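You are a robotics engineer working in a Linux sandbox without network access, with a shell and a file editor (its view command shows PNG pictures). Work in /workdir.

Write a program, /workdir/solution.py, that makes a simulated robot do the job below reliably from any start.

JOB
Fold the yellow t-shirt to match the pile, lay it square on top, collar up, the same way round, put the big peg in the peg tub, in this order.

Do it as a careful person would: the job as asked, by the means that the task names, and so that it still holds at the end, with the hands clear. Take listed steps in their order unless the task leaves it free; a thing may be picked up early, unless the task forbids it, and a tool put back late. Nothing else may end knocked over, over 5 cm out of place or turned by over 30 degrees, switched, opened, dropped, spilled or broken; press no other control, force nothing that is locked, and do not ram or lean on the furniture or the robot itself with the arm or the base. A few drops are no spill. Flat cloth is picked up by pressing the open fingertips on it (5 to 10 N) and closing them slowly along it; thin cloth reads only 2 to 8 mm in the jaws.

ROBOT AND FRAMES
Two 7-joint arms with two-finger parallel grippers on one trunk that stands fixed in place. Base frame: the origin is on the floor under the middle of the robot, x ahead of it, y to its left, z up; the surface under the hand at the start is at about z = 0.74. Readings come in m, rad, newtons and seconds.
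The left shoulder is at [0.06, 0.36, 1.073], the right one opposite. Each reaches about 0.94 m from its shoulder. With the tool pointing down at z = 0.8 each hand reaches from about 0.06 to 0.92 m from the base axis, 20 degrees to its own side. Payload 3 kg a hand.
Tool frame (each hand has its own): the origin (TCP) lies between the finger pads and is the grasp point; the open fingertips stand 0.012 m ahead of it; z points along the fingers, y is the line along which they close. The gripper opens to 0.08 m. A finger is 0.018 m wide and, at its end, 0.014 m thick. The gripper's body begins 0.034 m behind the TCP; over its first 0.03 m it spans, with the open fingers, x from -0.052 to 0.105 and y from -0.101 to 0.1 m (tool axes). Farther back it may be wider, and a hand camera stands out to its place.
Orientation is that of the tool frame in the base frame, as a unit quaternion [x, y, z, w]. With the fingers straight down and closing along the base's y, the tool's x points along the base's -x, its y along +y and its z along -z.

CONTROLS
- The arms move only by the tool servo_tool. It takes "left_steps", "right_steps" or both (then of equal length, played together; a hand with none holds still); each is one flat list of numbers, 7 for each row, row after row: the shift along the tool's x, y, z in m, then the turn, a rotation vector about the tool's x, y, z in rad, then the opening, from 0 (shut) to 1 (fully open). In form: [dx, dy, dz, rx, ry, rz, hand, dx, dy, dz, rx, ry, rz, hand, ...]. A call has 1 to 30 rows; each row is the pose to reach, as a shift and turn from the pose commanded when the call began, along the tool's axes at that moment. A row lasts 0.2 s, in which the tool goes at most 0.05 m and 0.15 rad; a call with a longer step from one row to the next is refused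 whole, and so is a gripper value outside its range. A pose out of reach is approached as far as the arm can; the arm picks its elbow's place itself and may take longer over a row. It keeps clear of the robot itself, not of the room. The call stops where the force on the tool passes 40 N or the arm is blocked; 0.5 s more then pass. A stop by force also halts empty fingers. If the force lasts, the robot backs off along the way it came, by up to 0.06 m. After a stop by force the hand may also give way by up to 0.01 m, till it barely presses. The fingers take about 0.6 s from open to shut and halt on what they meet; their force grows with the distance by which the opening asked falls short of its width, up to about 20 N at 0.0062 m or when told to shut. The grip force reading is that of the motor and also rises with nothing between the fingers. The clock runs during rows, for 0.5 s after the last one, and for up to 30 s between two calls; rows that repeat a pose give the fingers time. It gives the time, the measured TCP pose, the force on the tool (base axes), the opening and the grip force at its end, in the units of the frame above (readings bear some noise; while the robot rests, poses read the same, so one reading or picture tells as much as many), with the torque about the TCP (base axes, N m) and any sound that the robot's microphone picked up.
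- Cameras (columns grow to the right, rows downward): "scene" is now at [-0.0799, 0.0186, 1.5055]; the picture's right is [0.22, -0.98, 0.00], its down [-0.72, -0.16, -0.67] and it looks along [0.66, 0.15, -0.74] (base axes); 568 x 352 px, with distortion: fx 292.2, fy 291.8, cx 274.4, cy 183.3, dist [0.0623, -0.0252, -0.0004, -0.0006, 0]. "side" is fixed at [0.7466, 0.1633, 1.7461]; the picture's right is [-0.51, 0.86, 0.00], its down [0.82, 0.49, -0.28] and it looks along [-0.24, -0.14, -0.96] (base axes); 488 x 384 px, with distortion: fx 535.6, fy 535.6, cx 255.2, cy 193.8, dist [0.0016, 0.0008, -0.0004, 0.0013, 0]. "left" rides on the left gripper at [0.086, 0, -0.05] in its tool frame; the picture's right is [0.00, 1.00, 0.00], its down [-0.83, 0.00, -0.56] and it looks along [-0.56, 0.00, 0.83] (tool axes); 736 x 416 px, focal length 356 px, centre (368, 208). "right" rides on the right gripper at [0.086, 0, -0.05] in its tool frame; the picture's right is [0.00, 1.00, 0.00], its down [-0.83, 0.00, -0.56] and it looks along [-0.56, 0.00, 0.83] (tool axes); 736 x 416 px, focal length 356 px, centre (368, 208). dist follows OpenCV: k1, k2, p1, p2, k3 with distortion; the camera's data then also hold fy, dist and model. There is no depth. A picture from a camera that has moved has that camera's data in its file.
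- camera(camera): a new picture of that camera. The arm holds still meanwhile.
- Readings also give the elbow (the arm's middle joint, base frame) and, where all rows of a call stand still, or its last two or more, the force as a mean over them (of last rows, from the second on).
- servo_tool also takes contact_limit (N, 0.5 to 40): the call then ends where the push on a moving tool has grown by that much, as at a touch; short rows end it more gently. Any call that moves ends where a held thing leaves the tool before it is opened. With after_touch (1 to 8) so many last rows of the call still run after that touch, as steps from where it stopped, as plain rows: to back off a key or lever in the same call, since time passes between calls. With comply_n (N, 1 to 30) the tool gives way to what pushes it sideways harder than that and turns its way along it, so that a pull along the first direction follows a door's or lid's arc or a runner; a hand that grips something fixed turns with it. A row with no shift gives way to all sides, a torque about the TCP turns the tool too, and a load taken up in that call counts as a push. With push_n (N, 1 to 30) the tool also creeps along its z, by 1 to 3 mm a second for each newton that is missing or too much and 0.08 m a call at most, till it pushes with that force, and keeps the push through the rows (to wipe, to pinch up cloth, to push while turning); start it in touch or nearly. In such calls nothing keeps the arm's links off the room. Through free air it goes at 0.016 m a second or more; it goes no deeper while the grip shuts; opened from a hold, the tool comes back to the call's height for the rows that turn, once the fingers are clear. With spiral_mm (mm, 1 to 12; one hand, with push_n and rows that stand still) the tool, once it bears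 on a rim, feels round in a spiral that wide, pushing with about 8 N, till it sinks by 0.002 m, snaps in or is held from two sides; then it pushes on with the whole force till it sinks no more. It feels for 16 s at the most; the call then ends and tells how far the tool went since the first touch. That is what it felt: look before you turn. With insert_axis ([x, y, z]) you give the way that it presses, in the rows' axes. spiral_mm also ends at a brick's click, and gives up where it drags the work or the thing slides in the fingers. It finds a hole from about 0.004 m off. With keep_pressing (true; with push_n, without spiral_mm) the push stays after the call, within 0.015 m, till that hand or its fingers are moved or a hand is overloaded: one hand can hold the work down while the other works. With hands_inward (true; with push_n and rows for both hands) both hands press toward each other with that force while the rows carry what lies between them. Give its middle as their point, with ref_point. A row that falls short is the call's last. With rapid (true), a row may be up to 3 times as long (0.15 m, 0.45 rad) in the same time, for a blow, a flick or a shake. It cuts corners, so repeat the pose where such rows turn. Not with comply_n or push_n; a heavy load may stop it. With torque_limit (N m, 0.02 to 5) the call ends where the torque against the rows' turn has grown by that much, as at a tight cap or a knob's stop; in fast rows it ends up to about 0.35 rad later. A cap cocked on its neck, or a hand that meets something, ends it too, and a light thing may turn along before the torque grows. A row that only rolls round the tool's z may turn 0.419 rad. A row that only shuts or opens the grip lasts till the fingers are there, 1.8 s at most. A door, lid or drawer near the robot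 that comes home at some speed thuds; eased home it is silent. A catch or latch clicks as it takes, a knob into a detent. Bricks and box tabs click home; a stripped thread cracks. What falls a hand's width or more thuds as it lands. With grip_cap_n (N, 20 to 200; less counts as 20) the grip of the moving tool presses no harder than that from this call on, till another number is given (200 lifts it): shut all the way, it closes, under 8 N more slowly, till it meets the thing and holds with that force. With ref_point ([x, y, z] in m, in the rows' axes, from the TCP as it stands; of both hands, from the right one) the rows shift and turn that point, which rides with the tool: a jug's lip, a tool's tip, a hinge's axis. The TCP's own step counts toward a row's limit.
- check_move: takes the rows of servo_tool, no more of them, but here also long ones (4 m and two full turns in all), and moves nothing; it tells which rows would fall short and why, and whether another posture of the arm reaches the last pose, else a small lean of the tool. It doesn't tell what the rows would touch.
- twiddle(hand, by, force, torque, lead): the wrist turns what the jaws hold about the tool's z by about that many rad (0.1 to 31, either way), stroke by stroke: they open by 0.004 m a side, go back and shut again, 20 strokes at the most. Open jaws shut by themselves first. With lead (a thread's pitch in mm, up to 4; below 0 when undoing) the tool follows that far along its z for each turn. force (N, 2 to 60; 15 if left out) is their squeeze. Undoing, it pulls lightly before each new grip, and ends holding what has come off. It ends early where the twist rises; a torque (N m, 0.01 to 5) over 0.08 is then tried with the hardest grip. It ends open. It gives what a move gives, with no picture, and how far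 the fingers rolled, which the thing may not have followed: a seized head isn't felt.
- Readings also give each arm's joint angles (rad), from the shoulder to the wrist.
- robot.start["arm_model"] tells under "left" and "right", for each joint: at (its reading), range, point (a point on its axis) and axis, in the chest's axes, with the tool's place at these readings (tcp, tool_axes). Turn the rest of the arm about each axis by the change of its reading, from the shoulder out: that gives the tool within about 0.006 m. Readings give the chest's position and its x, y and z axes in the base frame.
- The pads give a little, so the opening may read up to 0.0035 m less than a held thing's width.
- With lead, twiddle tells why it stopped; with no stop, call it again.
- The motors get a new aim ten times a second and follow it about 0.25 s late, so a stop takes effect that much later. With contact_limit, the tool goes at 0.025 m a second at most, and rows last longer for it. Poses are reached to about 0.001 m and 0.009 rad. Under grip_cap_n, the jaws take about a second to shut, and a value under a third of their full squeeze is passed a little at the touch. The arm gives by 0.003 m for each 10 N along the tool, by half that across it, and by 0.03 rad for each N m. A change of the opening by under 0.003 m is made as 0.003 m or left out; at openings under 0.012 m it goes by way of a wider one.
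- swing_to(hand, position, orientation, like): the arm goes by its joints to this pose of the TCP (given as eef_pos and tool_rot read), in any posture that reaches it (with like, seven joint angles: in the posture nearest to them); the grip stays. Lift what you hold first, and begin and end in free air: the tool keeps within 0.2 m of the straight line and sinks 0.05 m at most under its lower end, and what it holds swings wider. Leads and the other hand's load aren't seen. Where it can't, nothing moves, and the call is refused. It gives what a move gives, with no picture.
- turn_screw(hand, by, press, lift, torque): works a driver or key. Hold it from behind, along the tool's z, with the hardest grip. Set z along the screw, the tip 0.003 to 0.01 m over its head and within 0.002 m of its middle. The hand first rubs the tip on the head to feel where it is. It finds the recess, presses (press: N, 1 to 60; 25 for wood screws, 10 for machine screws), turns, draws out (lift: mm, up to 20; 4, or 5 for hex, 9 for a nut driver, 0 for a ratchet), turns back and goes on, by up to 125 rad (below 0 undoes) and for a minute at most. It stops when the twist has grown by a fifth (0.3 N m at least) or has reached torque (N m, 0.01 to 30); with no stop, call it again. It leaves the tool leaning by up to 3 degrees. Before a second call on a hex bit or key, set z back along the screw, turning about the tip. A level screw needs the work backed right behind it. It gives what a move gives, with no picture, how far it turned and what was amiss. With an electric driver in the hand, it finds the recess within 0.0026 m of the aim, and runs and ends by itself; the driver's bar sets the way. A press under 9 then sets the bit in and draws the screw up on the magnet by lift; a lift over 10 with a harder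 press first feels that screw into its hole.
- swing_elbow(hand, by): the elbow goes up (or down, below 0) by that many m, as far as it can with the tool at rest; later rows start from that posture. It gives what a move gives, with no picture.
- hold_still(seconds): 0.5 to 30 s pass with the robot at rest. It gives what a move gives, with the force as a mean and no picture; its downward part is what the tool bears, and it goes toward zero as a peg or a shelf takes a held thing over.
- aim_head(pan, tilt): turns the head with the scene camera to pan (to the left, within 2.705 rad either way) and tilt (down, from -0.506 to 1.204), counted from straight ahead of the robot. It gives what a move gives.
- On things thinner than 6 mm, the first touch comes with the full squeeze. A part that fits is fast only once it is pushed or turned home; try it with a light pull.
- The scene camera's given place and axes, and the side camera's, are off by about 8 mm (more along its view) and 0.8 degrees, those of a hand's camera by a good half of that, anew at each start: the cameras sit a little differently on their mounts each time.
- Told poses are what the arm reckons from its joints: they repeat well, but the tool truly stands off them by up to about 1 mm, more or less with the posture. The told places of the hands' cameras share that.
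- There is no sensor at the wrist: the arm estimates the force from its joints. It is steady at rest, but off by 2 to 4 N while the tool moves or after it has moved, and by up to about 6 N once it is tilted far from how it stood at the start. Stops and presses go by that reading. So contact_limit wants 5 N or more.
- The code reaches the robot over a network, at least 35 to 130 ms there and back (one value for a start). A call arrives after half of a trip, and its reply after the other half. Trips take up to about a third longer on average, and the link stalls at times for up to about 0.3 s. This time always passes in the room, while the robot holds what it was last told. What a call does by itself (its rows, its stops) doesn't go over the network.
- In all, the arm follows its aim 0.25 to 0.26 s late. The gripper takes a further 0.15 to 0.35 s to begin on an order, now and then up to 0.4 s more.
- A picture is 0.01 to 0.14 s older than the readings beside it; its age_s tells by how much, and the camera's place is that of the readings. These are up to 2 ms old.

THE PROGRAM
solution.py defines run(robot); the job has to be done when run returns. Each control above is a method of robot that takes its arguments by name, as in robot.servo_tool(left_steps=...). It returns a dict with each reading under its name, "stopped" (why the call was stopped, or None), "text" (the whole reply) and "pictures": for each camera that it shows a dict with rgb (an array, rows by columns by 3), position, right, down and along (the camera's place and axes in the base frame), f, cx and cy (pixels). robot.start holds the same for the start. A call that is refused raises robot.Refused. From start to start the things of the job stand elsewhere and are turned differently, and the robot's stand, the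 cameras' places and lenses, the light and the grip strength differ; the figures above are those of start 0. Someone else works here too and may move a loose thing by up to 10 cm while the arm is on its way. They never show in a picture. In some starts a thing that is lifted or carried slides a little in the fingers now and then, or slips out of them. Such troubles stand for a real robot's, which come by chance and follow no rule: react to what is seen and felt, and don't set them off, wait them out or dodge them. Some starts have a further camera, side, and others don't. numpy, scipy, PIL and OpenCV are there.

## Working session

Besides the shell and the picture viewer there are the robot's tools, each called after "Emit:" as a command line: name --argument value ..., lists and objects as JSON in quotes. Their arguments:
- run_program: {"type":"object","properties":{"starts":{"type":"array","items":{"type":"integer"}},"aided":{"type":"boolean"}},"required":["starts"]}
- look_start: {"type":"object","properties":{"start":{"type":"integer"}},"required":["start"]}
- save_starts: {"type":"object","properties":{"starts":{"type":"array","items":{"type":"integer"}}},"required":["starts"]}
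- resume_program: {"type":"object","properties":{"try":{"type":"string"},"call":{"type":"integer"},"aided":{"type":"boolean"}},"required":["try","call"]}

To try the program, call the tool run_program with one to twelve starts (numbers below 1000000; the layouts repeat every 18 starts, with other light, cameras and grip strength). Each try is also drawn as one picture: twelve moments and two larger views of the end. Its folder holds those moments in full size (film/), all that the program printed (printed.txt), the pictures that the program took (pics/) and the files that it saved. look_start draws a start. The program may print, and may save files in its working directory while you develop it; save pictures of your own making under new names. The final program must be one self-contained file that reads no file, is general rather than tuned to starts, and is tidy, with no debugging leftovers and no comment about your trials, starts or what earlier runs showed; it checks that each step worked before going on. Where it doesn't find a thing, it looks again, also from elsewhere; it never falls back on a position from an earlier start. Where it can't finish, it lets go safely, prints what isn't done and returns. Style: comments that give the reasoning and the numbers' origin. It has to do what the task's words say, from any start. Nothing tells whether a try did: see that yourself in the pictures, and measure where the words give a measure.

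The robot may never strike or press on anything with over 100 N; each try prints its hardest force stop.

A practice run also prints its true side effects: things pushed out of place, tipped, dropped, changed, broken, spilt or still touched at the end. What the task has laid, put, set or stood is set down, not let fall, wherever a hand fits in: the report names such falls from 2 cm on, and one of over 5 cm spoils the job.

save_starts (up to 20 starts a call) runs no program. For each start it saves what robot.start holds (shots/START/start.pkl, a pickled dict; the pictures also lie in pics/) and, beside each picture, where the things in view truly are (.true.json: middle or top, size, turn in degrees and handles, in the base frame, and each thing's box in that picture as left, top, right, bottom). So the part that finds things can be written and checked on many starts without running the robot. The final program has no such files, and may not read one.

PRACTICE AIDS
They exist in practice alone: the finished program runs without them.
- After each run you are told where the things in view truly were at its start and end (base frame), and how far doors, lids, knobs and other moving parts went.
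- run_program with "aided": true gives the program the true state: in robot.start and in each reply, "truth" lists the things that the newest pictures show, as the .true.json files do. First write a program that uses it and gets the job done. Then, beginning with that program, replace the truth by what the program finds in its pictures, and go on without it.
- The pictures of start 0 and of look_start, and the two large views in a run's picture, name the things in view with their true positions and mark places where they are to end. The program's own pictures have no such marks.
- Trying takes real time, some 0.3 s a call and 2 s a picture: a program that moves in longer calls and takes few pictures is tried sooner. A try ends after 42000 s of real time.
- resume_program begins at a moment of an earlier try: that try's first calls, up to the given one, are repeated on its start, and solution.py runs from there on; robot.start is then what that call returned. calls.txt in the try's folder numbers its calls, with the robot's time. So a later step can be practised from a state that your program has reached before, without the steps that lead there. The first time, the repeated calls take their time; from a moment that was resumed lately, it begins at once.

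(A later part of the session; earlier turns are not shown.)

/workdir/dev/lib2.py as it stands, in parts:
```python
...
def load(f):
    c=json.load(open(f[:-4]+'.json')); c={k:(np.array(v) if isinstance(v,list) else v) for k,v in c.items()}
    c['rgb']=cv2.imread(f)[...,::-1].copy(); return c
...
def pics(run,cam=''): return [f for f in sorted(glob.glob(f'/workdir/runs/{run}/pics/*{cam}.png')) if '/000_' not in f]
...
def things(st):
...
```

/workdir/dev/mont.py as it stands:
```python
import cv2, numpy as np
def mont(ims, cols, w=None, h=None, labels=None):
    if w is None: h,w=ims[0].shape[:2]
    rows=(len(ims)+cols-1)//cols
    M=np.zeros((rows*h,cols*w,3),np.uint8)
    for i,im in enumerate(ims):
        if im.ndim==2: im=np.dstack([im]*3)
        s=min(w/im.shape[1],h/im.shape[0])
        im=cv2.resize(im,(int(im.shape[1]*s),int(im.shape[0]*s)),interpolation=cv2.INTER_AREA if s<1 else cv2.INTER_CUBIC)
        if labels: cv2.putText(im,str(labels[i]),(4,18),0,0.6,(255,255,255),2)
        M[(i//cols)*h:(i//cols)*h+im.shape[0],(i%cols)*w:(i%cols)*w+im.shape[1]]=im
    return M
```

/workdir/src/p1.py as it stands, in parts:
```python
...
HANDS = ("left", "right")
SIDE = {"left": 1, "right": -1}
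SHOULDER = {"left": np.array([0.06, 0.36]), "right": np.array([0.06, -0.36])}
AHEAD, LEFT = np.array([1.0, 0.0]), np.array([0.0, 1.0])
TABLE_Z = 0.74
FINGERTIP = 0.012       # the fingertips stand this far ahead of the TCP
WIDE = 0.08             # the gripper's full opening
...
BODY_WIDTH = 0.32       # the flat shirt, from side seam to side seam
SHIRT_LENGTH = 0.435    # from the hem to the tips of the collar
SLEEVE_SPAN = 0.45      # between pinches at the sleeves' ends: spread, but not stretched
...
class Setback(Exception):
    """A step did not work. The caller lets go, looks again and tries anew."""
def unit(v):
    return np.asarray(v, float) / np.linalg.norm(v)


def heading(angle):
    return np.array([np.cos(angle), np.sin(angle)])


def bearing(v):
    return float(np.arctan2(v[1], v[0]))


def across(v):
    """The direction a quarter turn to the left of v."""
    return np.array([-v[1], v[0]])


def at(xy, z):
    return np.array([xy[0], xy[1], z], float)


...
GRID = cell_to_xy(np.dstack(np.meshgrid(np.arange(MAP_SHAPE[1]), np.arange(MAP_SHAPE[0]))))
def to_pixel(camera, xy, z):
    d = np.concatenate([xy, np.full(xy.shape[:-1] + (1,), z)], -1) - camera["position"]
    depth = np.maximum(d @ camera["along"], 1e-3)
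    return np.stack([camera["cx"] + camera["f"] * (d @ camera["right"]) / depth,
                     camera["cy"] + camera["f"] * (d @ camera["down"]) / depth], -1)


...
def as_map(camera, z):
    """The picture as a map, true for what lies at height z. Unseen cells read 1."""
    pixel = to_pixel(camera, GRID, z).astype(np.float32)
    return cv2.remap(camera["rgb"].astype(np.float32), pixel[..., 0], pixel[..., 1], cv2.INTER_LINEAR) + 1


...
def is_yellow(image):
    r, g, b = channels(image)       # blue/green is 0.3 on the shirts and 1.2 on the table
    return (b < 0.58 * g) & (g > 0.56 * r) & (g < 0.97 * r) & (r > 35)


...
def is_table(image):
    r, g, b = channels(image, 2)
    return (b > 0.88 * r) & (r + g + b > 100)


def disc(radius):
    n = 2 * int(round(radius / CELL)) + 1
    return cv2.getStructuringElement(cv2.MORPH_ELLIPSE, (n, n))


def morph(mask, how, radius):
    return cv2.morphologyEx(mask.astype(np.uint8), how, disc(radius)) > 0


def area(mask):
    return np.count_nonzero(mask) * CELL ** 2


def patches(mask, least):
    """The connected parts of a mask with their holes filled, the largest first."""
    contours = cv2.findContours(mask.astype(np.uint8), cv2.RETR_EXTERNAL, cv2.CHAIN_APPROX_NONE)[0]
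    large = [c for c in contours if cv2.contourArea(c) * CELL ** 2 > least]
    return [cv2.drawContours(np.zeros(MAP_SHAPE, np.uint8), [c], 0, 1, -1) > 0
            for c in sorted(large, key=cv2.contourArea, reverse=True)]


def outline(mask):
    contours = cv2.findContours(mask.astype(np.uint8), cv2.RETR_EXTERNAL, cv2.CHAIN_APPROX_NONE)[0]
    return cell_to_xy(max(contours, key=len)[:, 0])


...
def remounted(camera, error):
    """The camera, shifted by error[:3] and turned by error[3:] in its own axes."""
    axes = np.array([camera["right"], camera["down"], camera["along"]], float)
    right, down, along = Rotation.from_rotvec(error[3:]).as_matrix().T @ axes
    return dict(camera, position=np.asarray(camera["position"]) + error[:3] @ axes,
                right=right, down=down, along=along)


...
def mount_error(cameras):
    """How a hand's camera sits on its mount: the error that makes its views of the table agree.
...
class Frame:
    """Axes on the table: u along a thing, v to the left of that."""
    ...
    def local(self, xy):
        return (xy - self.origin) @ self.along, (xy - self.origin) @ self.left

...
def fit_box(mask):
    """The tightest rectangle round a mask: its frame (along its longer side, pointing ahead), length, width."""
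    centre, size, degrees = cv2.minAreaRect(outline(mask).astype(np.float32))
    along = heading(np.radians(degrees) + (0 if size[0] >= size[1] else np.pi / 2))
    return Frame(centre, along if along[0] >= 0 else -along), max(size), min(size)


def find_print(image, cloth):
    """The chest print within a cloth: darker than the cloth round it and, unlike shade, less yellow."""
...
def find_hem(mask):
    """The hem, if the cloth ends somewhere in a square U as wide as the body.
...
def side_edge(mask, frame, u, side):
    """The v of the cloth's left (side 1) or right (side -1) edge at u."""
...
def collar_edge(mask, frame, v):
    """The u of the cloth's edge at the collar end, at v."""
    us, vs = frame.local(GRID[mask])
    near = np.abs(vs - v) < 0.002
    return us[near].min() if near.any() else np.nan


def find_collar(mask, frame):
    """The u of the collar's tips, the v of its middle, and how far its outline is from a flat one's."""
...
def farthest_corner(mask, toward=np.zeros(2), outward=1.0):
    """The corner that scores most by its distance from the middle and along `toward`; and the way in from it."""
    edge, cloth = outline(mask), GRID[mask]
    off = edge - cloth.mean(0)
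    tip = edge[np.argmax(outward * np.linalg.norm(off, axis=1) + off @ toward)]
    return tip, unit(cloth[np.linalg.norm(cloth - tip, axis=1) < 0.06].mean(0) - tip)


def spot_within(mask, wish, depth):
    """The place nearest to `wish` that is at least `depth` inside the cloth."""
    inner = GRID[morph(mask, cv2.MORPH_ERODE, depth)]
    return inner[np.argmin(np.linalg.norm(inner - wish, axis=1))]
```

View /workdir/pics/a.jpg

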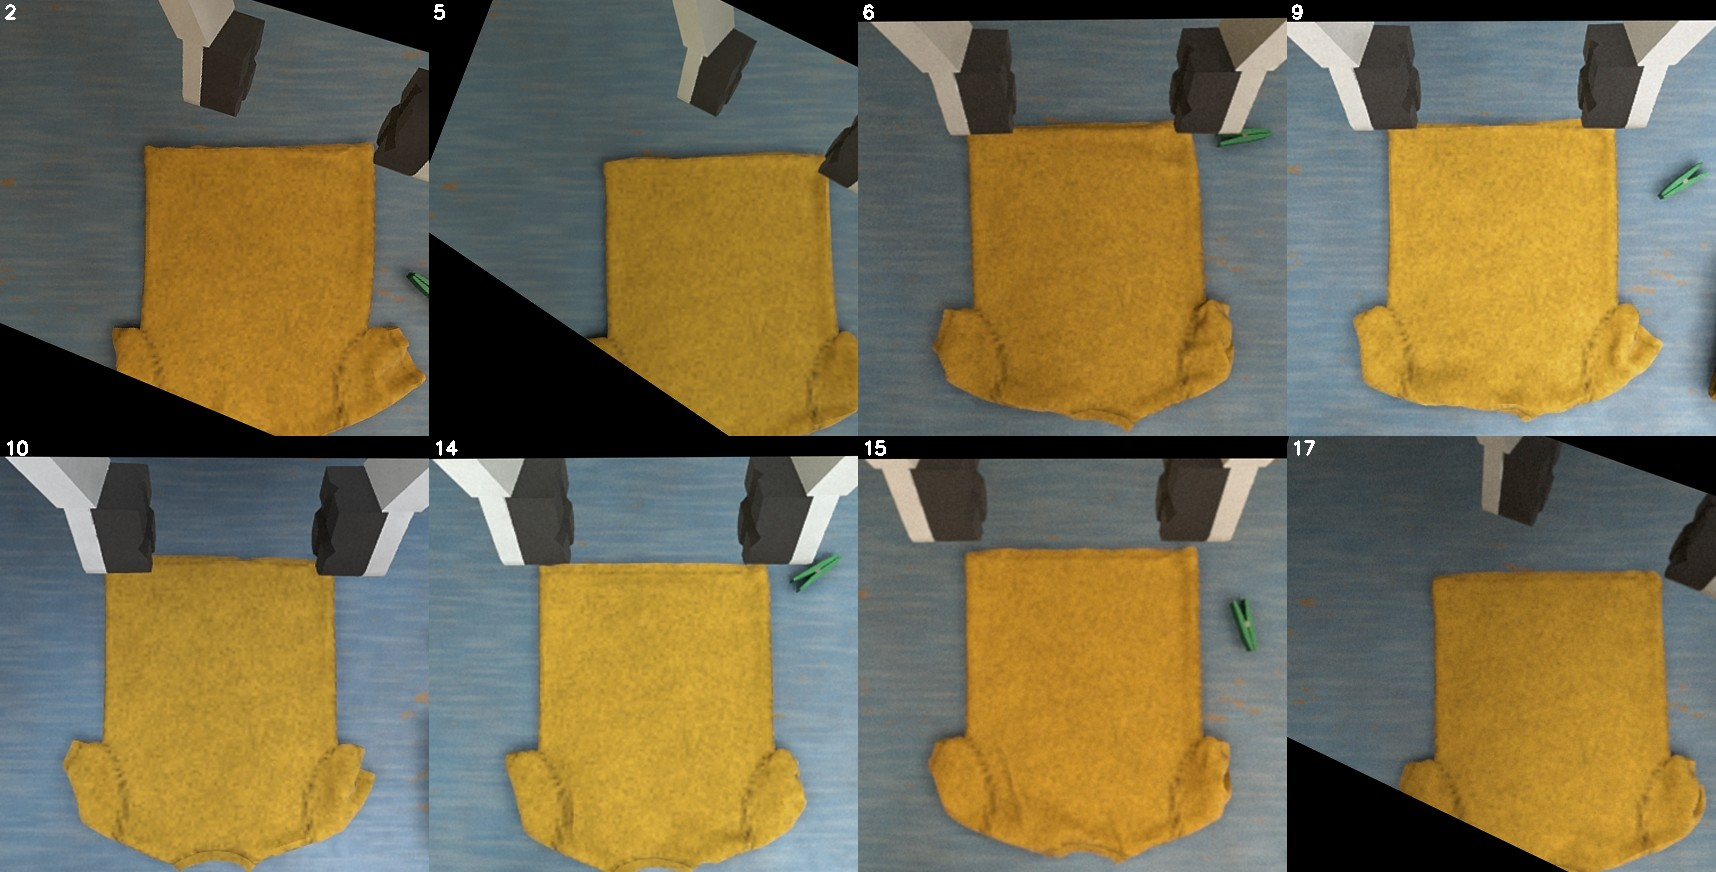

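```bash
cd /workdir/src; cat > p2.py <<'EOF'


# ---------------------------------------------------------------- the arms

def tool(yaw, lean=(0.0, 0.0)):
    """Fingers down and the camera looking along yaw; lean swings the fingers that way, by its length."""
    return (Rotation.from_rotvec([lean[1], -lean[0], 0.0]) * Rotation.from_euler("z", yaw)
            * Rotation.from_quat([0, 1, 0, 0]))


def tool_at(hand, xy, yaw, level=False):
    """The tool at xy, leaning as little as its reach asks for.

    Upright and low down, a hand works from 0.32 to 0.785 m from its shoulder's axis, and a
    lean of 1 rad adds 0.17 m. Past 0.33 rad the camera would come down on the table.
    With `level` it leans only round the line on which the fingers close, so that both touch.
    """
    out = np.asarray(xy[:2]) - SHOULDER[hand]
    radius = np.linalg.norm(out)
    lean = (max(radius - 0.785, 0) + min(radius - 0.32, 0)) / 0.17
    way = unit(out)
    if level and abs(way @ heading(yaw)) > 0.3:
        lean, way = lean / (way @ heading(yaw)), heading(yaw)
    return tool(yaw, np.clip(lean, -0.33, 0.33) * way)


def easy_yaw(hand, xy, yaw):
    """This yaw or its opposite, whichever leaves the wrist clear of its limits."""
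    middle = bearing(xy - SHOULDER[hand]) - SIDE[hand] * np.pi / 4
    off = (yaw - middle + np.pi) % (2 * np.pi) - np.pi
    return middle + (off if abs(off) < 2.2 else off - np.sign(off) * np.pi)


def hand_hull(opening):
    """Points on the underside of the gripper's body and on its fingers, in the tool's axes."""
    body = [(x, y, -0.034) for x in np.linspace(-0.052, 0.105, 9) for y in np.linspace(-0.101, 0.101, 11)]
    fingers = [(x, side * (opening / 2 + thick), z) for x in (-0.009, 0.009) for side in (-1, 1)
               for thick, z in ((0, FINGERTIP), (0.014, FINGERTIP), (0.022, -0.012), (0.03, -0.03))]
    return np.array(body), np.array(fingers)


class Arms:
    """Moves in the base frame. A way is a list of (position, rotation, opening); None keeps the last."""

    def __init__(self, robot):
        self.robot, self.now = robot, robot.start
        self.model = robot.start["arm_model"]
        self.opening = {h: min(robot.start[h + "_opening"], WIDE) for h in HANDS}
        self.mount = {h: np.zeros(6) for h in HANDS}
        self.pressing = {}      # rows count from the pose asked, which a pressing hand stands short of

    def pose(self, hand):
        return np.array(self.now[hand + "_eef_pos"]), Rotation.from_quat(self.now[hand + "_tool_rot"])

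    def gap(self, hand):
        return self.now[hand + "_opening"]

    def holds(self, hand):
        """Shut jaws read 0 when empty and 2 mm or more on cloth."""
        return self.opening[hand] == 0 and self.gap(hand) > 0.0008

    def picture(self, hand):
        reply = self.robot.camera(camera=hand)
        tell_truth(reply) #DEV
        return remounted(reply["pictures"][hand], self.mount[hand])

    def posture(self, hand, position, rotation):
        """Joint angles that reach a pose with the elbow straight up, and by how much they miss it."""
        model = self.model[hand]
        chest, limits, axes = np.array(self.now["chest position"]), np.array(model["range"]), np.array(model["axis"])

        def misfit(angles):
            turn, shift = np.eye(3), chest.copy()
            steps = Rotation.from_rotvec(axes * (angles - model["at"])[:, None]).as_matrix()
            for point, step in zip(np.array(model["point"]), steps):
                shift, turn = shift + turn @ (point - step @ point), turn @ step
            twist = Rotation.from_matrix(model["tool_axes"] @ turn.T @ rotation.as_matrix()).as_rotvec()
            return np.r_[turn @ model["tcp"] + shift - position, 0.3 * twist, 0.003 * angles[2]]

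        low, high = limits[:, 0] + 0.05, limits[:, 1] - 0.05
        base = bearing(position[:2] - SHOULDER[hand]) * axes[0][2]
        fits = [least_squares(misfit, np.clip([base, 0.3, 0, 2, 0, 0.8, wrist], low + 0.01, high - 0.01),
                              bounds=(low, high), max_nfev=60) for wrist in (-2.3, 0.7)]
        best = min(fits, key=lambda fit: fit.cost)
        return best.x, np.linalg.norm(best.fun[:6])

    def rows(self, ways, step):
        """Cuts ways of equal length into rows that the hands play together."""
        last = {h: (*self.pose(h), self.opening[h]) for h in ways}
        rows = {h: [] for h in ways}
        for goals in zip(*ways.values()):
            legs, count = {}, 1
            for hand, goal in zip(ways, goals):
                goal = tuple(old if new is None else new for old, new in zip(last[hand], (*goal, None, None)))
                shift, turn = goal[0] - last[hand][0], (last[hand][1].inv() * goal[1]).as_rotvec()
                count = max(count, int(np.ceil(max(np.linalg.norm(shift) / step, np.linalg.norm(turn) / 0.13))))
                legs[hand], last[hand] = (last[hand], shift, turn, goal[2]), goal
            for hand, ((position, rotation, _), shift, turn, opening) in legs.items():
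                rows[hand] += [(position + t * shift, rotation * Rotation.from_rotvec(t * turn), opening)
                               for t in np.arange(1, count + 1) / count]
        return rows

    def encode(self, rows):
        steps = {}
        for hand, poses in rows.items():
            origin, rotation = self.pressing.get(hand) or self.pose(hand)
            back = rotation.inv()
            steps[hand + "_steps"] = [float(x) for p, r, opening in poses
                                      for x in (*back.apply(p - origin), *(back * r).as_rotvec(), opening / WIDE)]
        return steps

    def can_move(self, ways):
        """Whether the robot finds these ways in reach and its arms clear of each other."""
        return "short" not in self.robot.check_move(**self.encode(self.rows(ways, 0.1)))["text"]

    def move(self, ways, step=0.045, press=False, **options):
        """Plays the ways; a row lasts 0.2 s. With contact_limit, tells whether a touch ended them."""
        rows = self.rows(ways, step)
        for first in range(0, len(next(iter(rows.values()))), 30):
            part = {h: r[first:first + 30] for h, r in rows.items()}
            try:
                self.now = self.robot.servo_tool(**self.encode(part), **options)
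            except self.robot.Refused as why:
                raise Setback(f"a move was refused: {why}")
            tell_state(self) #DEV
            for hand, poses in part.items():
                self.opening[hand] = poses[-1][2]
                self.pressing[hand] = poses[-1][:2] if press and not self.now["stopped"] else None
            if self.now["stopped"]:
                if "contact_limit" in options and "left the tool" not in self.now["stopped"]:
                    return True
                raise Setback(f"a move was stopped: {self.now['stopped']}")
            for hand, poses in part.items():
                position, rotation = self.pose(hand)
                if np.linalg.norm(position - poses[-1][0]) > 0.02 or (rotation.inv() * poses[-1][1]).magnitude() > 0.2:
                    raise Setback(f"the {hand} hand fell short of its goal")
        return False

    def carry(self, ways, step=0.045):
        """A move with something in each of these hands, which must still be there after it."""
        self.move(ways, step)
        if not all(self.holds(hand) for hand in ways):
            raise Setback("it slipped out of the fingers")

    def work_jaws(self, openings, count=4, heights=None, **options):
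        """Opens or shuts the jaws on the spot, the hands pressing down to `heights` if those are given.

        A row that only works the jaws lasts till they arrive, and on cloth they never do;
        a roll to and fro of under a degree keeps the rows at their 0.2 s.
        """
        ways = {}
        for hand, opening in openings.items():
            position, rotation = self.pressing.get(hand) or self.pose(hand)
            position = at(position, heights[hand]) if heights else position
            ways[hand] = [(position, rotation * Rotation.from_rotvec([0, 0, 0.012 * (i % 2)]),
                           None if heights and i == 0 else opening) for i in range(count + 1)]
        self.move(ways, press=True, **options)

    def swing(self, hand, position, rotation):
        """Takes an empty hand through free air, ending elbow up: left to itself the elbow drifts inward."""
        position = np.asarray(position, float)
        like = self.posture(hand, position, rotation)[0]
        try:
            self.now = self.robot.swing_to(hand=hand, position=position.tolist(), like=like.tolist(),
                                           orientation=rotation.as_quat().tolist())
            self.pressing[hand] = None
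            tell_state(self, "swing") #DEV
        except self.robot.Refused as why:
            note("swing refused", why) #DEV
            pass
        if np.linalg.norm(self.pose(hand)[0] - position) > 0.01:
            self.move({hand: [(position, rotation)]})

    def rise(self, height=0.90, opening=None):
        """Lifts every hand that is lower straight up: a swing may sag 0.05 m, and the pile reaches 0.83 m."""
        ways = {}
        for hand in HANDS:
            position, rotation = self.pose(hand)
            if position[2] < height - 0.005:
                ways[hand] = [(at(position, height), None, opening)]
        if ways:
            self.move(ways)
EOF
cat > p3.py <<'EOF'


# ---------------------------------------------------------------- the job

LOOK_PITCH = 0.45       # leaning back by this, a hand's camera looks almost straight down
OUTWARD = {"left": -np.pi / 2, "right": np.pi / 2}      # cameras outside, so the hands can stand close


class Job:
    def __init__(self, robot):
        self.arms = Arms(robot)
        self.stacked = False

    # ------------------------------------------------------------ looking

    def park(self, hand):
        """Out of the other hand's way and view."""
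        place = np.array([0.42, SIDE[hand] * 0.45, 1.05])
        if np.linalg.norm(self.arms.pose(hand)[0] - place) > 0.02:
            self.arms.swing(hand, place, tool(0))

    def view(self, hand, position, yaw=0.0):
        """A picture from above, with the jaws wide open so that they hide little."""
        self.arms.swing(hand, position, tool(yaw, -LOOK_PITCH * heading(yaw)))
        if self.arms.opening[hand] < WIDE:
            self.arms.work_jaws({hand: WIDE})
        return self.arms.picture(hand)

    def look(self, hand, xy, height=1.27):
        self.arms.rise(opening=WIDE)
        self.park("right" if hand == "left" else "left")
        return self.view(hand, at(xy, height))

    def survey(self):
        """Three views by each hand give its camera's mount, the table's edges and the pile."""
        self.arms.rise()
        views = {}
        for hand in HANDS:
            side = SIDE[hand]
            self.park("right" if hand == "left" else "left")
            # Half a turn shows the camera's sideways errors, a shift its height and roll.
            taken = [self.view(hand, (0.56, side * 0.25, 1.22), -side * np.pi),
                     self.view(hand, (0.58, side * 0.15, 1.20)),
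                     self.view(hand, (0.50, side * 0.30, 1.27))]
            self.arms.mount[hand] = mount_error(taken)
            views[hand] = [remounted(camera, self.arms.mount[hand]) for camera in taken]
        self.find_table([camera for hand in HANDS for camera in views[hand]])
        self.find_pile(views["right"][2])
        self.pile_top = self.height_of_top(views["right"][0], views["right"][2])
        self.find_pile(views["right"][2], self.pile_top)

    def find_table(self, cameras):
        bare = np.any([is_table(as_map(camera, TABLE_Z)) for camera in cameras], axis=0)
        found = patches(morph(bare, cv2.MORPH_OPEN, 0.02), 0.3)
        if not found:
            raise Setback("the table is not in sight")
        # Medians over lines, because grey things beside the table may join its patch here and there.
        x, y = np.where(found[0], GRID[..., 0], np.nan), np.where(found[0], GRID[..., 1], np.nan)
        columns, rows = found[0].sum(0) > 150, found[0].sum(1) > 400
        self.near = np.percentile(np.nanmin(x[:, columns], 0), 70)
        self.far = np.median(np.nanmax(x[:, columns], 0))
        self.right_end, self.left_end = np.median(np.nanmin(y[rows], 1)), np.median(np.nanmax(y[rows], 1))
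        note("table", self.near, self.far, self.right_end, self.left_end) #DEV

    def over_table(self, margin):
        """The map's cells over the table, or within `margin` of it."""
        x, y = GRID[..., 0], GRID[..., 1]
        return ((x > self.near - margin) & (x < self.far + margin)
                & (y > self.right_end - margin) & (y < self.left_end + margin))

    def cloths(self, image):
        return patches(morph(is_yellow(image) & self.over_table(0.04), cv2.MORPH_OPEN, 0.004), 0.01)

    def find_pile(self, camera, top=TABLE_Z + 0.04):
        """The pile is the yellow rectangle with a print; its collar is at the end that the print's ring is at."""
        image = as_map(camera, top)
        for cloth in self.cloths(image):
            frame, length, width = fit_box(cloth)
            printed = find_print(image, cloth)
            if area(cloth) > 0.85 * length * width and length < 0.3 and area(printed) > 0.0002:
                self.pile, self.pile_length, self.pile_width = frame, length, width
                self.pile_print = GRID[patches(morph(printed, cv2.MORPH_CLOSE, 0.004), 0)[0]].mean(0)
                self.pile_edge = GRID[cloth][:, 1].max()
                note("pile", frame.origin, np.degrees(bearing(frame.along)), length, width, top, "print", frame.local(self.pile_print), area(printed)) #DEV
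                return
        raise Setback("the pile is not in sight")

    def height_of_top(self, first, second):
        """The height at which two views of the pile's middle agree best."""
        u, v = self.pile.local(GRID)
        middle = GRID[(np.abs(u) < 0.08) & (np.abs(v) < 0.05)][None]

        def green(camera, z):
            pixel = to_pixel(camera, middle, z).astype(np.float32)
            return cv2.remap(camera["rgb"], pixel[..., 0], pixel[..., 1], cv2.INTER_LINEAR)[0, :, 1]

        return max(TABLE_Z + np.arange(0.01, 0.12, 0.001),
                   key=lambda z: np.corrcoef(green(first, z), green(second, z))[0, 1])

    def on_pile(self, xy, margin):
        u, v = self.pile.local(xy)
        return (np.abs(u) < self.pile_length / 2 + margin) & (np.abs(v) < self.pile_width / 2 + margin)

    def see_shirt(self):
        """The loose shirt's map and mask, seen by the left hand."""
        for xy in ((0.54, 0.22), (0.60, 0.05), (0.48, 0.42)):
            image = as_map(self.look("left", xy), TABLE_Z + 0.005)
            image[self.on_pile(GRID, 0.012)] = 1
            # What is left of the pile here, by perspective, is a sliver; the shirt covers 0.03 m2 or more.
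            found = [c for c in self.cloths(image) if area(morph(c, cv2.MORPH_OPEN, 0.025)) > 0.006]
            if found:
                return image, found[0]
        raise Setback("the shirt is not in sight")

    # ------------------------------------------------------------ handling cloth

    def pinch(self, spots, opening, surface=TABLE_Z):
        """Takes the cloth at spots = {hand: (xy, rotation, the way further into the cloth)}."""
        arms = self.arms
        for hand, (xy, rotation, _) in spots.items():
            arms.swing(hand, at(xy, surface + 0.14), rotation)
        arms.move({h: [(at(xy, surface + 0.045), rotation, opening)] for h, (xy, rotation, _) in spots.items()}, 0.025)
        for deeper in (0, 0.005, 0.012):
            todo = {h: xy + deeper * inward for h, (xy, _, inward) in spots.items() if not arms.holds(h)}
            for hand, xy in todo.items():
                if deeper:
                    arms.work_jaws({hand: opening + deeper})
                    arms.move({hand: [(at(arms.pose(hand)[0], surface + 0.035),), (at(xy, surface + 0.035),)]})
            # Down to 8 mm over the surface, feeling for anything thick; then 7 mm more, which
            # presses two layers with 5 N and four with 10 N.
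            touched = arms.move({h: [(at(xy, surface + FINGERTIP + 0.008),)] for h, xy in todo.items()},
                                contact_limit=12)
            heights = {h: arms.pose(h)[0][2] - 0.004 if touched else surface + FINGERTIP + 0.001 for h in todo}
            arms.work_jaws(dict.fromkeys(todo, 0), heights=heights, grip_cap_n=20)
            # On a thick bunch the jaws may stall with a weak grip; a second bite firms it.
            weak = [h for h in todo if arms.holds(h) and arms.now[h + "_gripper_force"] < 12]
            if weak:
                arms.work_jaws(dict.fromkeys(weak, 0.013), count=2)
                arms.work_jaws(dict.fromkeys(weak, 0))
            if all(arms.holds(h) for h in spots):
                return
        raise Setback("the fingers did not catch the cloth")

    def release(self, hands, onward=np.zeros(2)):
        """Opens a little and leaves slantwise, which tips the pinched edge over that way."""
        arms = self.arms
        arms.work_jaws(dict.fromkeys(hands, 0.024), count=3)
        arms.move({h: [(arms.pose(h)[0] + at(0.008 * k * onward, 0.02 * k * k),) for k in (0.5, 1, 1.5)]
                   for h in hands})

    def side_by_side(self, stations, spacing, yaw=0.0):
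        """Ways for both hands, `spacing` apart across yaw, through stations (xy, z) of their middle."""
        ways = {}
        for hand in HANDS:
            offset = SIDE[hand] * spacing / 2 * across(heading(yaw))
            ways[hand] = []
            for xy, z in stations:
                place, turn = np.asarray(xy) + offset, yaw + OUTWARD[hand]
                ways[hand].append((at(place, z), tool_at(hand, place, turn) if z < 1.0 else tool(turn)))
        return ways

    def let_go(self):
        """After a setback: cloth still in hand is lowered onto the free part of the table, not dropped."""
        arms = self.arms
        held = [h for h in HANDS if arms.holds(h)]
        try:
            if held and max(arms.pose(h)[0][2] for h in held) > TABLE_Z + 0.05:
                middle = np.mean([arms.pose(h)[0] for h in held], axis=0)
                shift = np.array([0.5, 0.2]) - middle[:2]
                high = 1.3 if self.on_pile(middle[:2], 0.12) else max(middle[2], 0.9)
                for hand in set(HANDS) - set(held):
                    arms.move({hand: [(at(arms.pose(hand)[0], max(arms.pose(hand)[0][2], 0.92)), None, WIDE)]})
                    self.park(hand)
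                arms.move({h: [(at(arms.pose(h)[0], high),), (at(arms.pose(h)[0][:2] + shift, high),),
                               (at(arms.pose(h)[0][:2] + shift, 0.86),)] for h in held})
                arms.move({h: [(at(arms.pose(h)[0], TABLE_Z + 0.04),)] for h in held}, contact_limit=8)
        except Setback:
            pass
        try:
            arms.work_jaws({h: max(arms.opening[h], 0.035) for h in HANDS})
            arms.rise()
        except Setback:
            pass

    # ------------------------------------------------------------ spreading the shirt

    def lane(self):
        """Where the flat shirt is to lie: the x of its collar's tips and the y of its middle.

        The left hand needs 0.32 m from its shoulder, and the right sleeve reaches 0.25 m toward the pile.
        """
        return max(self.near + 0.03, 0.34), max(self.pile_edge + 0.27, 0.19)

    def draw_out(self, cloth, corner, inward):
        """The left hand lifts the shirt by a corner and lays it in a line; the right takes the far end."""
        arms, middle = self.arms, GRID[cloth].mean(0)
        spot = spot_within(cloth, corner + 0.014 * inward, 0.008)
        self.pinch({"left": (spot, tool_at("left", spot, easy_yaw("left", spot, bearing(inward)), True), inward)}, 0.032)
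        x = np.clip(middle[0], self.near + 0.22, max(0.54, self.near + 0.22))
        y = np.clip(middle[1] - 0.2, max(self.pile_edge + 0.1, -0.02), 0.2)
        # The shirt hangs 0.5 m at most. Sinking at 45 degrees lays it down without piling it up.
        arms.carry({"left": [(at(spot, 0.95),), ((x, y, 1.31), tool(OUTWARD["left"])), ((x, y + 0.08, 1.23),),
                             ((x, y + 0.30, 1.03),), ((x, y + 0.46, 0.86),)]})
        arms.swing("right", (x, y - 0.04, 1.02), tool(OUTWARD["right"], -0.15 * LEFT))
        image = as_map(arms.picture("right"), TABLE_Z + 0.008)
        image[self.on_pile(GRID, 0.012)] = 1
        lines = [c for c in self.cloths(image) if GRID[c][:, 1].max() > y + 0.2]
        if not lines:
            raise Setback("the end of the shirt is not in sight")
        line, edge = lines[0], outline(lines[0])
        end = line & (GRID[..., 1] < edge[:, 1].min() + 0.1)
        # The other sleeve is a tab too narrow for a 0.13 m disc. It lies on the collar's
        # side of the line, which is the far one unless the near one has the clearly larger tab.
        tabs, beyond = end & ~morph(line, cv2.MORPH_OPEN, 0.065), GRID[..., 0] > GRID[end][:, 0].mean()
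        side = -1 if area(tabs & ~beyond) > 1.7 * area(tabs & beyond) else 1
        tip = edge[np.argmax(edge @ [0.5 * side, -1])]
        spot = spot_within(line, tip, 0.015)
        note("tab", side, area(tabs & ~beyond), area(tabs & beyond), tip, spot) #DEV
        self.pinch({"right": (spot, tool_at("right", spot, OUTWARD["right"]), LEFT)}, 0.04)
        return min(SLEEVE_SPAN, np.linalg.norm(arms.pose("left")[0] - arms.pose("right")[0]) + 0.03)

    def lay_by_sleeves(self, span):
        """Hung from both sleeves the body falls flat; laid toward the robot it leaves the hem in the open."""
        x, y = max(self.near + 0.05, 0.39), self.lane()[1]
        self.arms.carry(self.side_by_side([((x + 0.24, y), 1.0), ((x + 0.34, y), 1.13), ((x + 0.28, y), 1.07),
                                           ((x + 0.08, y), 0.83), ((x, y), 0.765)], span))
        self.release(HANDS)

    def lay_by_hem(self, cloth, hem, width):
        """Hung from the hem the shoulders fall open too; laid away from the robot it is flat."""
        corners = [spot_within(cloth, hem.place(-0.014, s * (width / 2 - 0.016)), 0.01) for s in (1, -1)]
        corners.sort(key=lambda xy: -xy[1])
        inward = unit(corners[1] - corners[0])
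        self.pinch({hand: (xy, tool_at(hand, xy, bearing(SIDE[hand] * inward)), -hem.along)
                    for hand, xy in zip(HANDS, corners)}, 0.034)
        x, y = self.lane()
        # The collar lands 0.04 m early, with the hands going forward, so that its tips are dragged out flat.
        self.arms.carry(self.side_by_side([((x + 0.24, y), 0.97), ((x, y), 1.21), ((x - 0.08, y), 1.21),
                                           ((x - 0.03, y), 1.17), ((x + 0.10, y), 1.06), ((x + 0.34, y), 0.83),
                                           ((x + 0.42, y), 0.768)], np.linalg.norm(corners[0] - corners[1])))
        self.release(HANDS, AHEAD)

    def lies_flat(self, cloth, hem, width):
        if hem.along[0] < 0.95 or width < 0.95 * BODY_WIDTH:
            return False
        tips, middle, misfit = find_collar(cloth, hem)
        note("flat?", hem.origin, np.degrees(bearing(hem.along)), width, "collar", tips, middle, misfit) #DEV
        return -tips > SHIRT_LENGTH - 0.015 and abs(middle) < 0.02 and misfit < 0.0055

    def spread(self):
        """Works on the shirt till it lies flat and face down; gives its mask and its hem's frame."""
        arms, by_sleeves, by_hem = self.arms, False, 0
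        for _ in range(14):
            checkpoint(self, "spread") #DEV
            image, cloth = self.see_shirt()
            hem, width = find_hem(cloth) or (None, 0)
            face_up = hem is not None and area(find_print(image, cloth) & (hem.local(GRID)[0] > -0.28)) > 0.0002
            if hem and not face_up and self.lies_flat(cloth, hem, width):
                return cloth, hem
            if hem and not face_up and hem.along[0] > 0.6 and by_hem < 3:
                self.lay_by_hem(cloth, hem, width)
                by_sleeves, by_hem = False, by_hem + 1
            elif by_sleeves and not hem:
                # One hand had a corner of the hem. Then the free sleeve is the apex of a
                # triangle, on that hand's side: it takes the apex, the other its sleeve again.
                corners = {h: farthest_corner(cloth, SIDE[h] * LEFT - 0.5 * AHEAD, 0) for h in HANDS}
                apex = farthest_corner(cloth, AHEAD, 0.5)
                corners[min(HANDS, key=lambda h: abs(corners[h][0][1] - apex[0][1]))] = apex
                spots = {h: spot_within(cloth, xy, 0.012) for h, (xy, _) in corners.items()}
                self.pinch({h: (xy, tool_at(h, xy, easy_yaw(h, xy, bearing(corners[h][1])), True), corners[h][1])
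                            for h, xy in spots.items()}, 0.034)
                self.lay_by_sleeves(min(SLEEVE_SPAN, np.linalg.norm(spots["left"] - spots["right"]) + 0.06))
                by_sleeves = False
            else:
                # What sticks out farthest is a sleeve or a corner of the hem. Face up, the
                # hands have to change sleeves.
                toward = hem.left * -1.0 - 0.3 * hem.along if face_up else 0.15 * LEFT
                self.lay_by_sleeves(self.draw_out(cloth, *farthest_corner(cloth, toward)))
                by_sleeves, by_hem = True, 0
        raise Setback("the shirt would not lie flat")

    # ------------------------------------------------------------ folding

    def fold_side(self, cloth, frame, side, line, slide=0.0):
        """Turns one side over along v = line, the left hand at the hem and the right at the sleeve.

        With `slide` the hands first draw the whole shirt that far outward.
        """
        arms, out, yaw, spots, radii = self.arms, side * frame.left, bearing(frame.along), {}, {}
        for hand, u in (("left", -0.022), ("right", -0.335)):
            # Closing across the edge takes a narrow ridge and leaves no lump.
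            v = side_edge(cloth, frame, u, side) - side * 0.012
            spots[hand] = (frame.place(u, v), tool_at(hand, frame.place(u, v), yaw, True), -out)
        self.pinch(spots, 0.028)
        starts = {h: arms.pose(h)[0][:2] for h in HANDS}
        for hand in HANDS:
            # The inner finger has drawn the shirt 0.012 m outward, and the fold forms halfway along the travel.
            radii[hand] = side * (frame.local(starts[hand])[1] - line) - 0.012

        def arcs(height, lean):
            ways = {}
            for hand, radius in radii.items():
                hinge = starts[hand] + (slide - radius) * out
                stations = []
                if slide:       # high enough for the fingers to pass over the pile
                    high = self.pile_top + FINGERTIP + 0.011
                    stations = [(starts[hand] + min(0.01, slide) * out, high - 0.01, 0),
                                (starts[hand] + (slide - 0.012) * out, high, 0)]
                for t in np.linspace(1.3 if slide else 0.35, np.pi, 8):
                    slack = 1 - 0.1 * abs(np.sin(2 * t))
                    stations.append((hinge + slack * radius * np.cos(t) * out,
                                     TABLE_Z + 0.014 + slack * min(radius, height) * np.sin(t) + 0.008 * t / np.pi,
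                                     lean * np.sin(t) if hand == "right" else 0))
                ways[hand] = [(at(xy, z), Rotation.from_rotvec([a, 0, 0]) * tool_at(hand, xy, yaw, True))
                              for xy, z, a in stations]
            return ways

        # On the left side the right wrist passes under the left forearm: low, and leaning if need be.
        choices = [arcs(*shape) for shape in ((0.08, 0), (0.07, 0.35), (0.05, 0.45))]
        arms.carry(next((ways for ways in choices if arms.can_move(ways)), choices[-1]), 0.03)
        self.release(HANDS, -out)
        arms.move({"right": [(at(arms.pose("right")[0], 0.85),), ((0.42, -0.05, 0.92), tool(0))]})

    def strip_edge(self, cloth, frame, side):
        """A frame along a folded edge, its origin level with the hem."""
        us = np.linspace(-0.03, -0.38, 15)
        vs = np.array([side_edge(cloth, frame, u, side) for u in us])
        slope, offset = np.polyfit(us, vs, 1)
        edge = Frame(frame.place(0, offset), frame.along + slope * frame.left)
        if np.abs(vs - slope * us - offset).max() > 0.015:
            raise Setback("a side fold is not straight")
        return Frame(edge.place(np.percentile(edge.local(outline(cloth))[0], 95), 0), edge.along)

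    def fold_sides(self, cloth, hem):
        """Folds the shirt to a strip of the pile's width; gives its mask and the frame of its middle line."""
        checkpoint(self, "fold") #DEV
        half = 0.093 #DEV
        # The right hand reaches the left sleeve only with the shirt's middle at y = 0.12 or less.
        slide = max(hem.place(-0.3, 0)[1] - np.clip(self.pile_edge + 0.17, 0.09, 0.12), 0.03)
        self.fold_side(cloth, hem, -1, -half, slide)
        cloth = self.see_shirt()[1]
        right = self.strip_edge(cloth, Frame(hem.place(0, -slide), hem.along), -1)
        frame = Frame(right.place(0, half), right.along)
        middle = find_collar(cloth, frame)[1]
        note("after right: collar", find_collar(cloth, frame), "hem half", BODY_WIDTH / 2 - side_edge(cloth, frame, -0.03, 1) + half, np.degrees(bearing(frame.along))) #DEV
        # An error of the first fold is shared between the width and the collar's place.
        self.fold_side(cloth, frame, 1, half + np.clip(middle, -0.01, 0.01))
        cloth = self.see_shirt()[1]
        left, right = self.strip_edge(cloth, frame, 1), self.strip_edge(cloth, frame, -1)
        frame = Frame((left.origin + right.origin) / 2, left.along + right.along)
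        widths = [side_edge(cloth, frame, u, 1) - side_edge(cloth, frame, u, -1) for u in (-0.03, -0.2, -0.38)]
        note("strip", np.round(widths, 3), "collar", find_collar(cloth, frame)) #DEV
        return cloth, frame, widths[-1]

    # ------------------------------------------------------------ onto the pile

    def stack(self, cloth, frame, width):
        arms = self.arms
        checkpoint(self, "stack") #DEV
        self.find_pile(self.look("right", self.pile.origin + 0.04 * AHEAD, 1.2), self.pile_top)
        tips = find_collar(cloth, frame)[0]
        depth, scoop, opening = VARIANT #DEV
        yaw, spots = bearing(frame.along), {}
        for hand in HANDS:
            v = SIDE[hand] * (width / 2 - 0.02)
            xy = frame.place(collar_edge(cloth, frame, v) + depth, v)
            spots[hand] = (xy, tool(yaw + OUTWARD[hand], scoop * frame.along), frame.along)
        self.pinch(spots, opening)
        held = [arms.pose(h)[0][:2] for h in HANDS]
        spacing, middle = np.linalg.norm(held[0] - held[1]), np.mean(held, axis=0)
        hanging = -frame.local(middle)[0] - 0.012
        pile, top, far = self.pile, self.pile_top, self.pile_length / 2
        end = far - (-tips - hanging)
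        land = far - 0.05
        lower = land + far
        up = top + hanging + 0.004
        note("hanging", hanging, "end", end, "spacing", spacing) #DEV
        arms.carry(self.side_by_side([(middle + 0.08 * frame.along, 0.90), (middle + 0.2 * frame.along, 1.12),
                                      (middle + 0.2 * frame.along, up + 0.04)], spacing, yaw))
        yaw = bearing(pile.along)
        arms.carry(self.side_by_side([(pile.place(land + 0.02, 0), up + 0.04)] * 8, spacing, yaw), 0.03)
        peek(self) #DEV
        arms.carry(self.side_by_side([(pile.place(land + 0.02, 0), up + 0.02), (pile.place(land - lower, 0), up - lower)], spacing, yaw), 0.025)
        peek(self) #DEV
        upper = hanging - lower
        stations = [(pile.place(-far + (end + far) * np.sin(t) * (1 - 0.1 * np.sin(2 * t)), 0),
                     top + 0.03 + (upper - 0.026) * np.cos(t) * (1 - 0.1 * np.sin(2 * t))) for t in np.linspace(0.25, np.pi / 2, 6)]
        arms.carry(self.side_by_side(stations, spacing, yaw), 0.025)
        peek(self) #DEV
        self.release(HANDS, pile.along)
        self.stacked = True
        self.look("right", pile.origin + 0.04 * AHEAD, 1.15)


def run(robot):
    job = Job(robot)
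    try:
        job.survey()
        job.stack(*job.fold_sides(*job.spread()))
    except Setback as why:
        note("SETBACK", why) #DEV
        print("Not done:", why)
        job.let_go()
EOF
cat > dbg.py <<'EOF'


import os, time, pickle
T0=time.time(); LOG=open('log.txt','a'); START=int(os.getcwd().split('start')[-1].split('_')[0])
def _f(a):
    if isinstance(a,(float,np.floating)): return '%.4f'%a
    if isinstance(a,(tuple,list,np.ndarray)): return '['+' '.join(_f(x) for x in a)+']'
    return str(a)
def note(*a): print('[%4.0f]'%(time.time()-T0),*[_f(x) for x in a],file=LOG,flush=True)
def tell_state(arms,tag='move'):
    L=arms.now
    note(' ',tag,'t=%.1f'%L['time_s'],*['%s %s F%s o%.1f g%.0f q%s|'%(h[0],np.round(L[h+'_eef_pos'],3),np.round(L[h+'_force']).astype(int),1000*L[h+'_opening'],L[h+'_gripper_force'],np.round(L[h+'_joint angles'],1)[[0,1,2,4]]) for h in HANDS],(L.get('stopped') or '')[:90],*[l[:150] for l in L['text'].split('\n') if 'short' in l or 'sound' in l or 'thud' in l])
def tell_truth(o):
    for t in o.get('truth') or []:
        if t['name']=='yellow t-shirt': note('   T',t['own_corners'],t['neck'],t['lies_open'],t.get('top_z'),'C',[c[:2] for c in t['corners']].__repr__())
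def peek(job,cam='scene'): tell_truth(job.arms.robot.camera(camera=cam))
def checkpoint(job,tag):
    note('CHECKPOINT',tag,'t=%.1f'%job.arms.now['time_s'])
    d={k:v for k,v in job.__dict__.items() if k!='arms'}; d={k:((v.origin,v.along) if isinstance(v,Frame) else v) for k,v in d.items()}
    pickle.dump((d,job.arms.mount,job.arms.model),open('state.pkl','wb'))
def restore(robot,run):
    d,mount,model=pickle.load(open(f'/workdir/runs/{run}/state.pkl','rb')); robot.start['arm_model']=model
    job=Job(robot); job.__dict__.update(d); job.pile=Frame(*d['pile']); job.arms.mount=mount
    for h in HANDS:
        if robot.start[h+'_gripper_force']>4: job.arms.opening[h]=0
    return job
VARIANT=[(0.013,0.15,0.028),(0.022,0.0,0.03),(0.018,0.1,0.024)][START%3]
EOF
cat > /workdir/build.sh <<'EOF'
#!/bin/bash
# build.sh dev [extra.py] | final
cd /workdir/src
if [ "$1" = final ]; then cat p1.py p2.py p3.py | grep -v '#DEV' > ../solution.py
else cat p1.py p2.py p3.py dbg.py $2 > ../solution.py; fi
python3 -m py_compile ../solution.py && wc -l ../solution.py
EOF
chmod +x /workdir/build.sh; cd ../dev; python3 -c "
from lib2 import *
for st in (10,4,7,12,13,16):
  j=Job.__new__(Job); V={}
  for h in HANDS:
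    C=[load(f) for f in pics(f'015_start{st}',h)]; C=[C[2],C[3],C[0]]; x=mount_error(C); V[h]=[remounted(c,x) for c in C]
  j.find_table(V['left']+V['right']); j.find_pile(V['right'][2]); z=j.height_of_top(V['right'][0],V['right'][2]); j.find_pile(V['right'][2],z)
  p=things(st)['folded yellow t-shirt']; print(st,p['c'],p['yaw']+90)
s=pickle.load(open('../shots/10/start.pkl','rb'))
class R: start=s
a=Arms(R); print(a.posture('left',np.array([0.26,0.365,1.21]),tool(-1.57)),a.posture('right',np.array([0.47,0.34,0.755]),tool_at('right',np.array([0.47,0.34]),0,True)))
" | sed -E 's/([0-9]\.[0-9]{4})[0-9]+/\1/g; s/np.float64//g'
```

```text
    table 0.2519 0.96 -0.4520 0.848
    pile [ 0.4149 -0.1589] 0.0 0.2139 0.1899 0.78 print ((-0.0252), (0.0139)) 0.0004
    pile [ 0.414      -0.1580] -7.0167e-15 0.2160 0.1920 0.775 print ((-0.0251), (0.0117)) 0.0004
10 [ 0.415 -0.152  0.771] -1.0
    table 0.2979 0.968 -0.6500 0.6519
    pile [ 0.4548 -0.2781] 4.9697 0.2159 0.1814 0.78 print ((-0.0226), (0.0064)) 0.0003
    pile [ 0.4543 -0.2783] 4.8644 0.2170 0.1848 0.775 print ((-0.0223), (0.0073)) 0.0003
4 [ 0.46  -0.277  0.771] 5.0
    table 0.3039 0.962 -0.6000 0.696
    pile [ 0.4585 -0.2810] -4.7636 0.2149 0.1830 0.78 print ((-0.0257), (0.0115)) 0.0004
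    pile [ 0.4584 -0.2818] -3.8140 0.2176 0.1842 0.774 print ((-0.0243), (0.0084)) 0.0004
7 [ 0.459 -0.281  0.771] -4.0
    table 0.1999 0.966 -0.6000 0.698
    pile [ 0.3709 -0.2469] 2.4366 0.2146 0.1847 0.78 print ((-0.0251), (0.0082)) 0.0004
    pile [ 0.3699 -0.2461] 2.4366 0.2167 0.1865 0.774 print ((-0.0256), (0.0070)) 0.0005
12 [ 0.37  -0.244  0.771] 3.0
    table 0.2499 0.964 -0.552 0.748
    pile [ 0.3989 -0.2439] -7.0167e-15 0.2139 0.1840 0.78 print ((-0.0259), (0.0043)) 0.0004
    pile [ 0.398      -0.2439] -7.0167e-15 0.2159 0.1840 0.775 print ((-0.0261), (0.0053)) 0.0005
13 [ 0.399 -0.242  0.771] 2.0
    table 0.2039 0.958 -0.6000 0.7
    pile [ 0.3533 -0.3319] 2.4895 0.2138 0.1792 0.78 print ((-0.0249), (0.0037)) 0.0005
    pile [ 0.3523 -0.3321] 2.4895 0.2158 0.1828 0.775 print ((-0.0242), (0.0055)) 0.0005
16 [ 0.352 -0.332  0.771] 2.0
(array([-2.4619e-02, -1.1512e+00,  3.1061e-11,  2.5693e+00,
        6.0707e-05,  1.7236e+00, -1.5944e+00]), (5.1052e-13)) (array([ 1.0856e+00,  1.2954e+00, -5.6724e-10,  8.3624e-01,
       -3.4799e-01,  8.9419e-01,  1.2892e+00]), (2.1275e-12))
```

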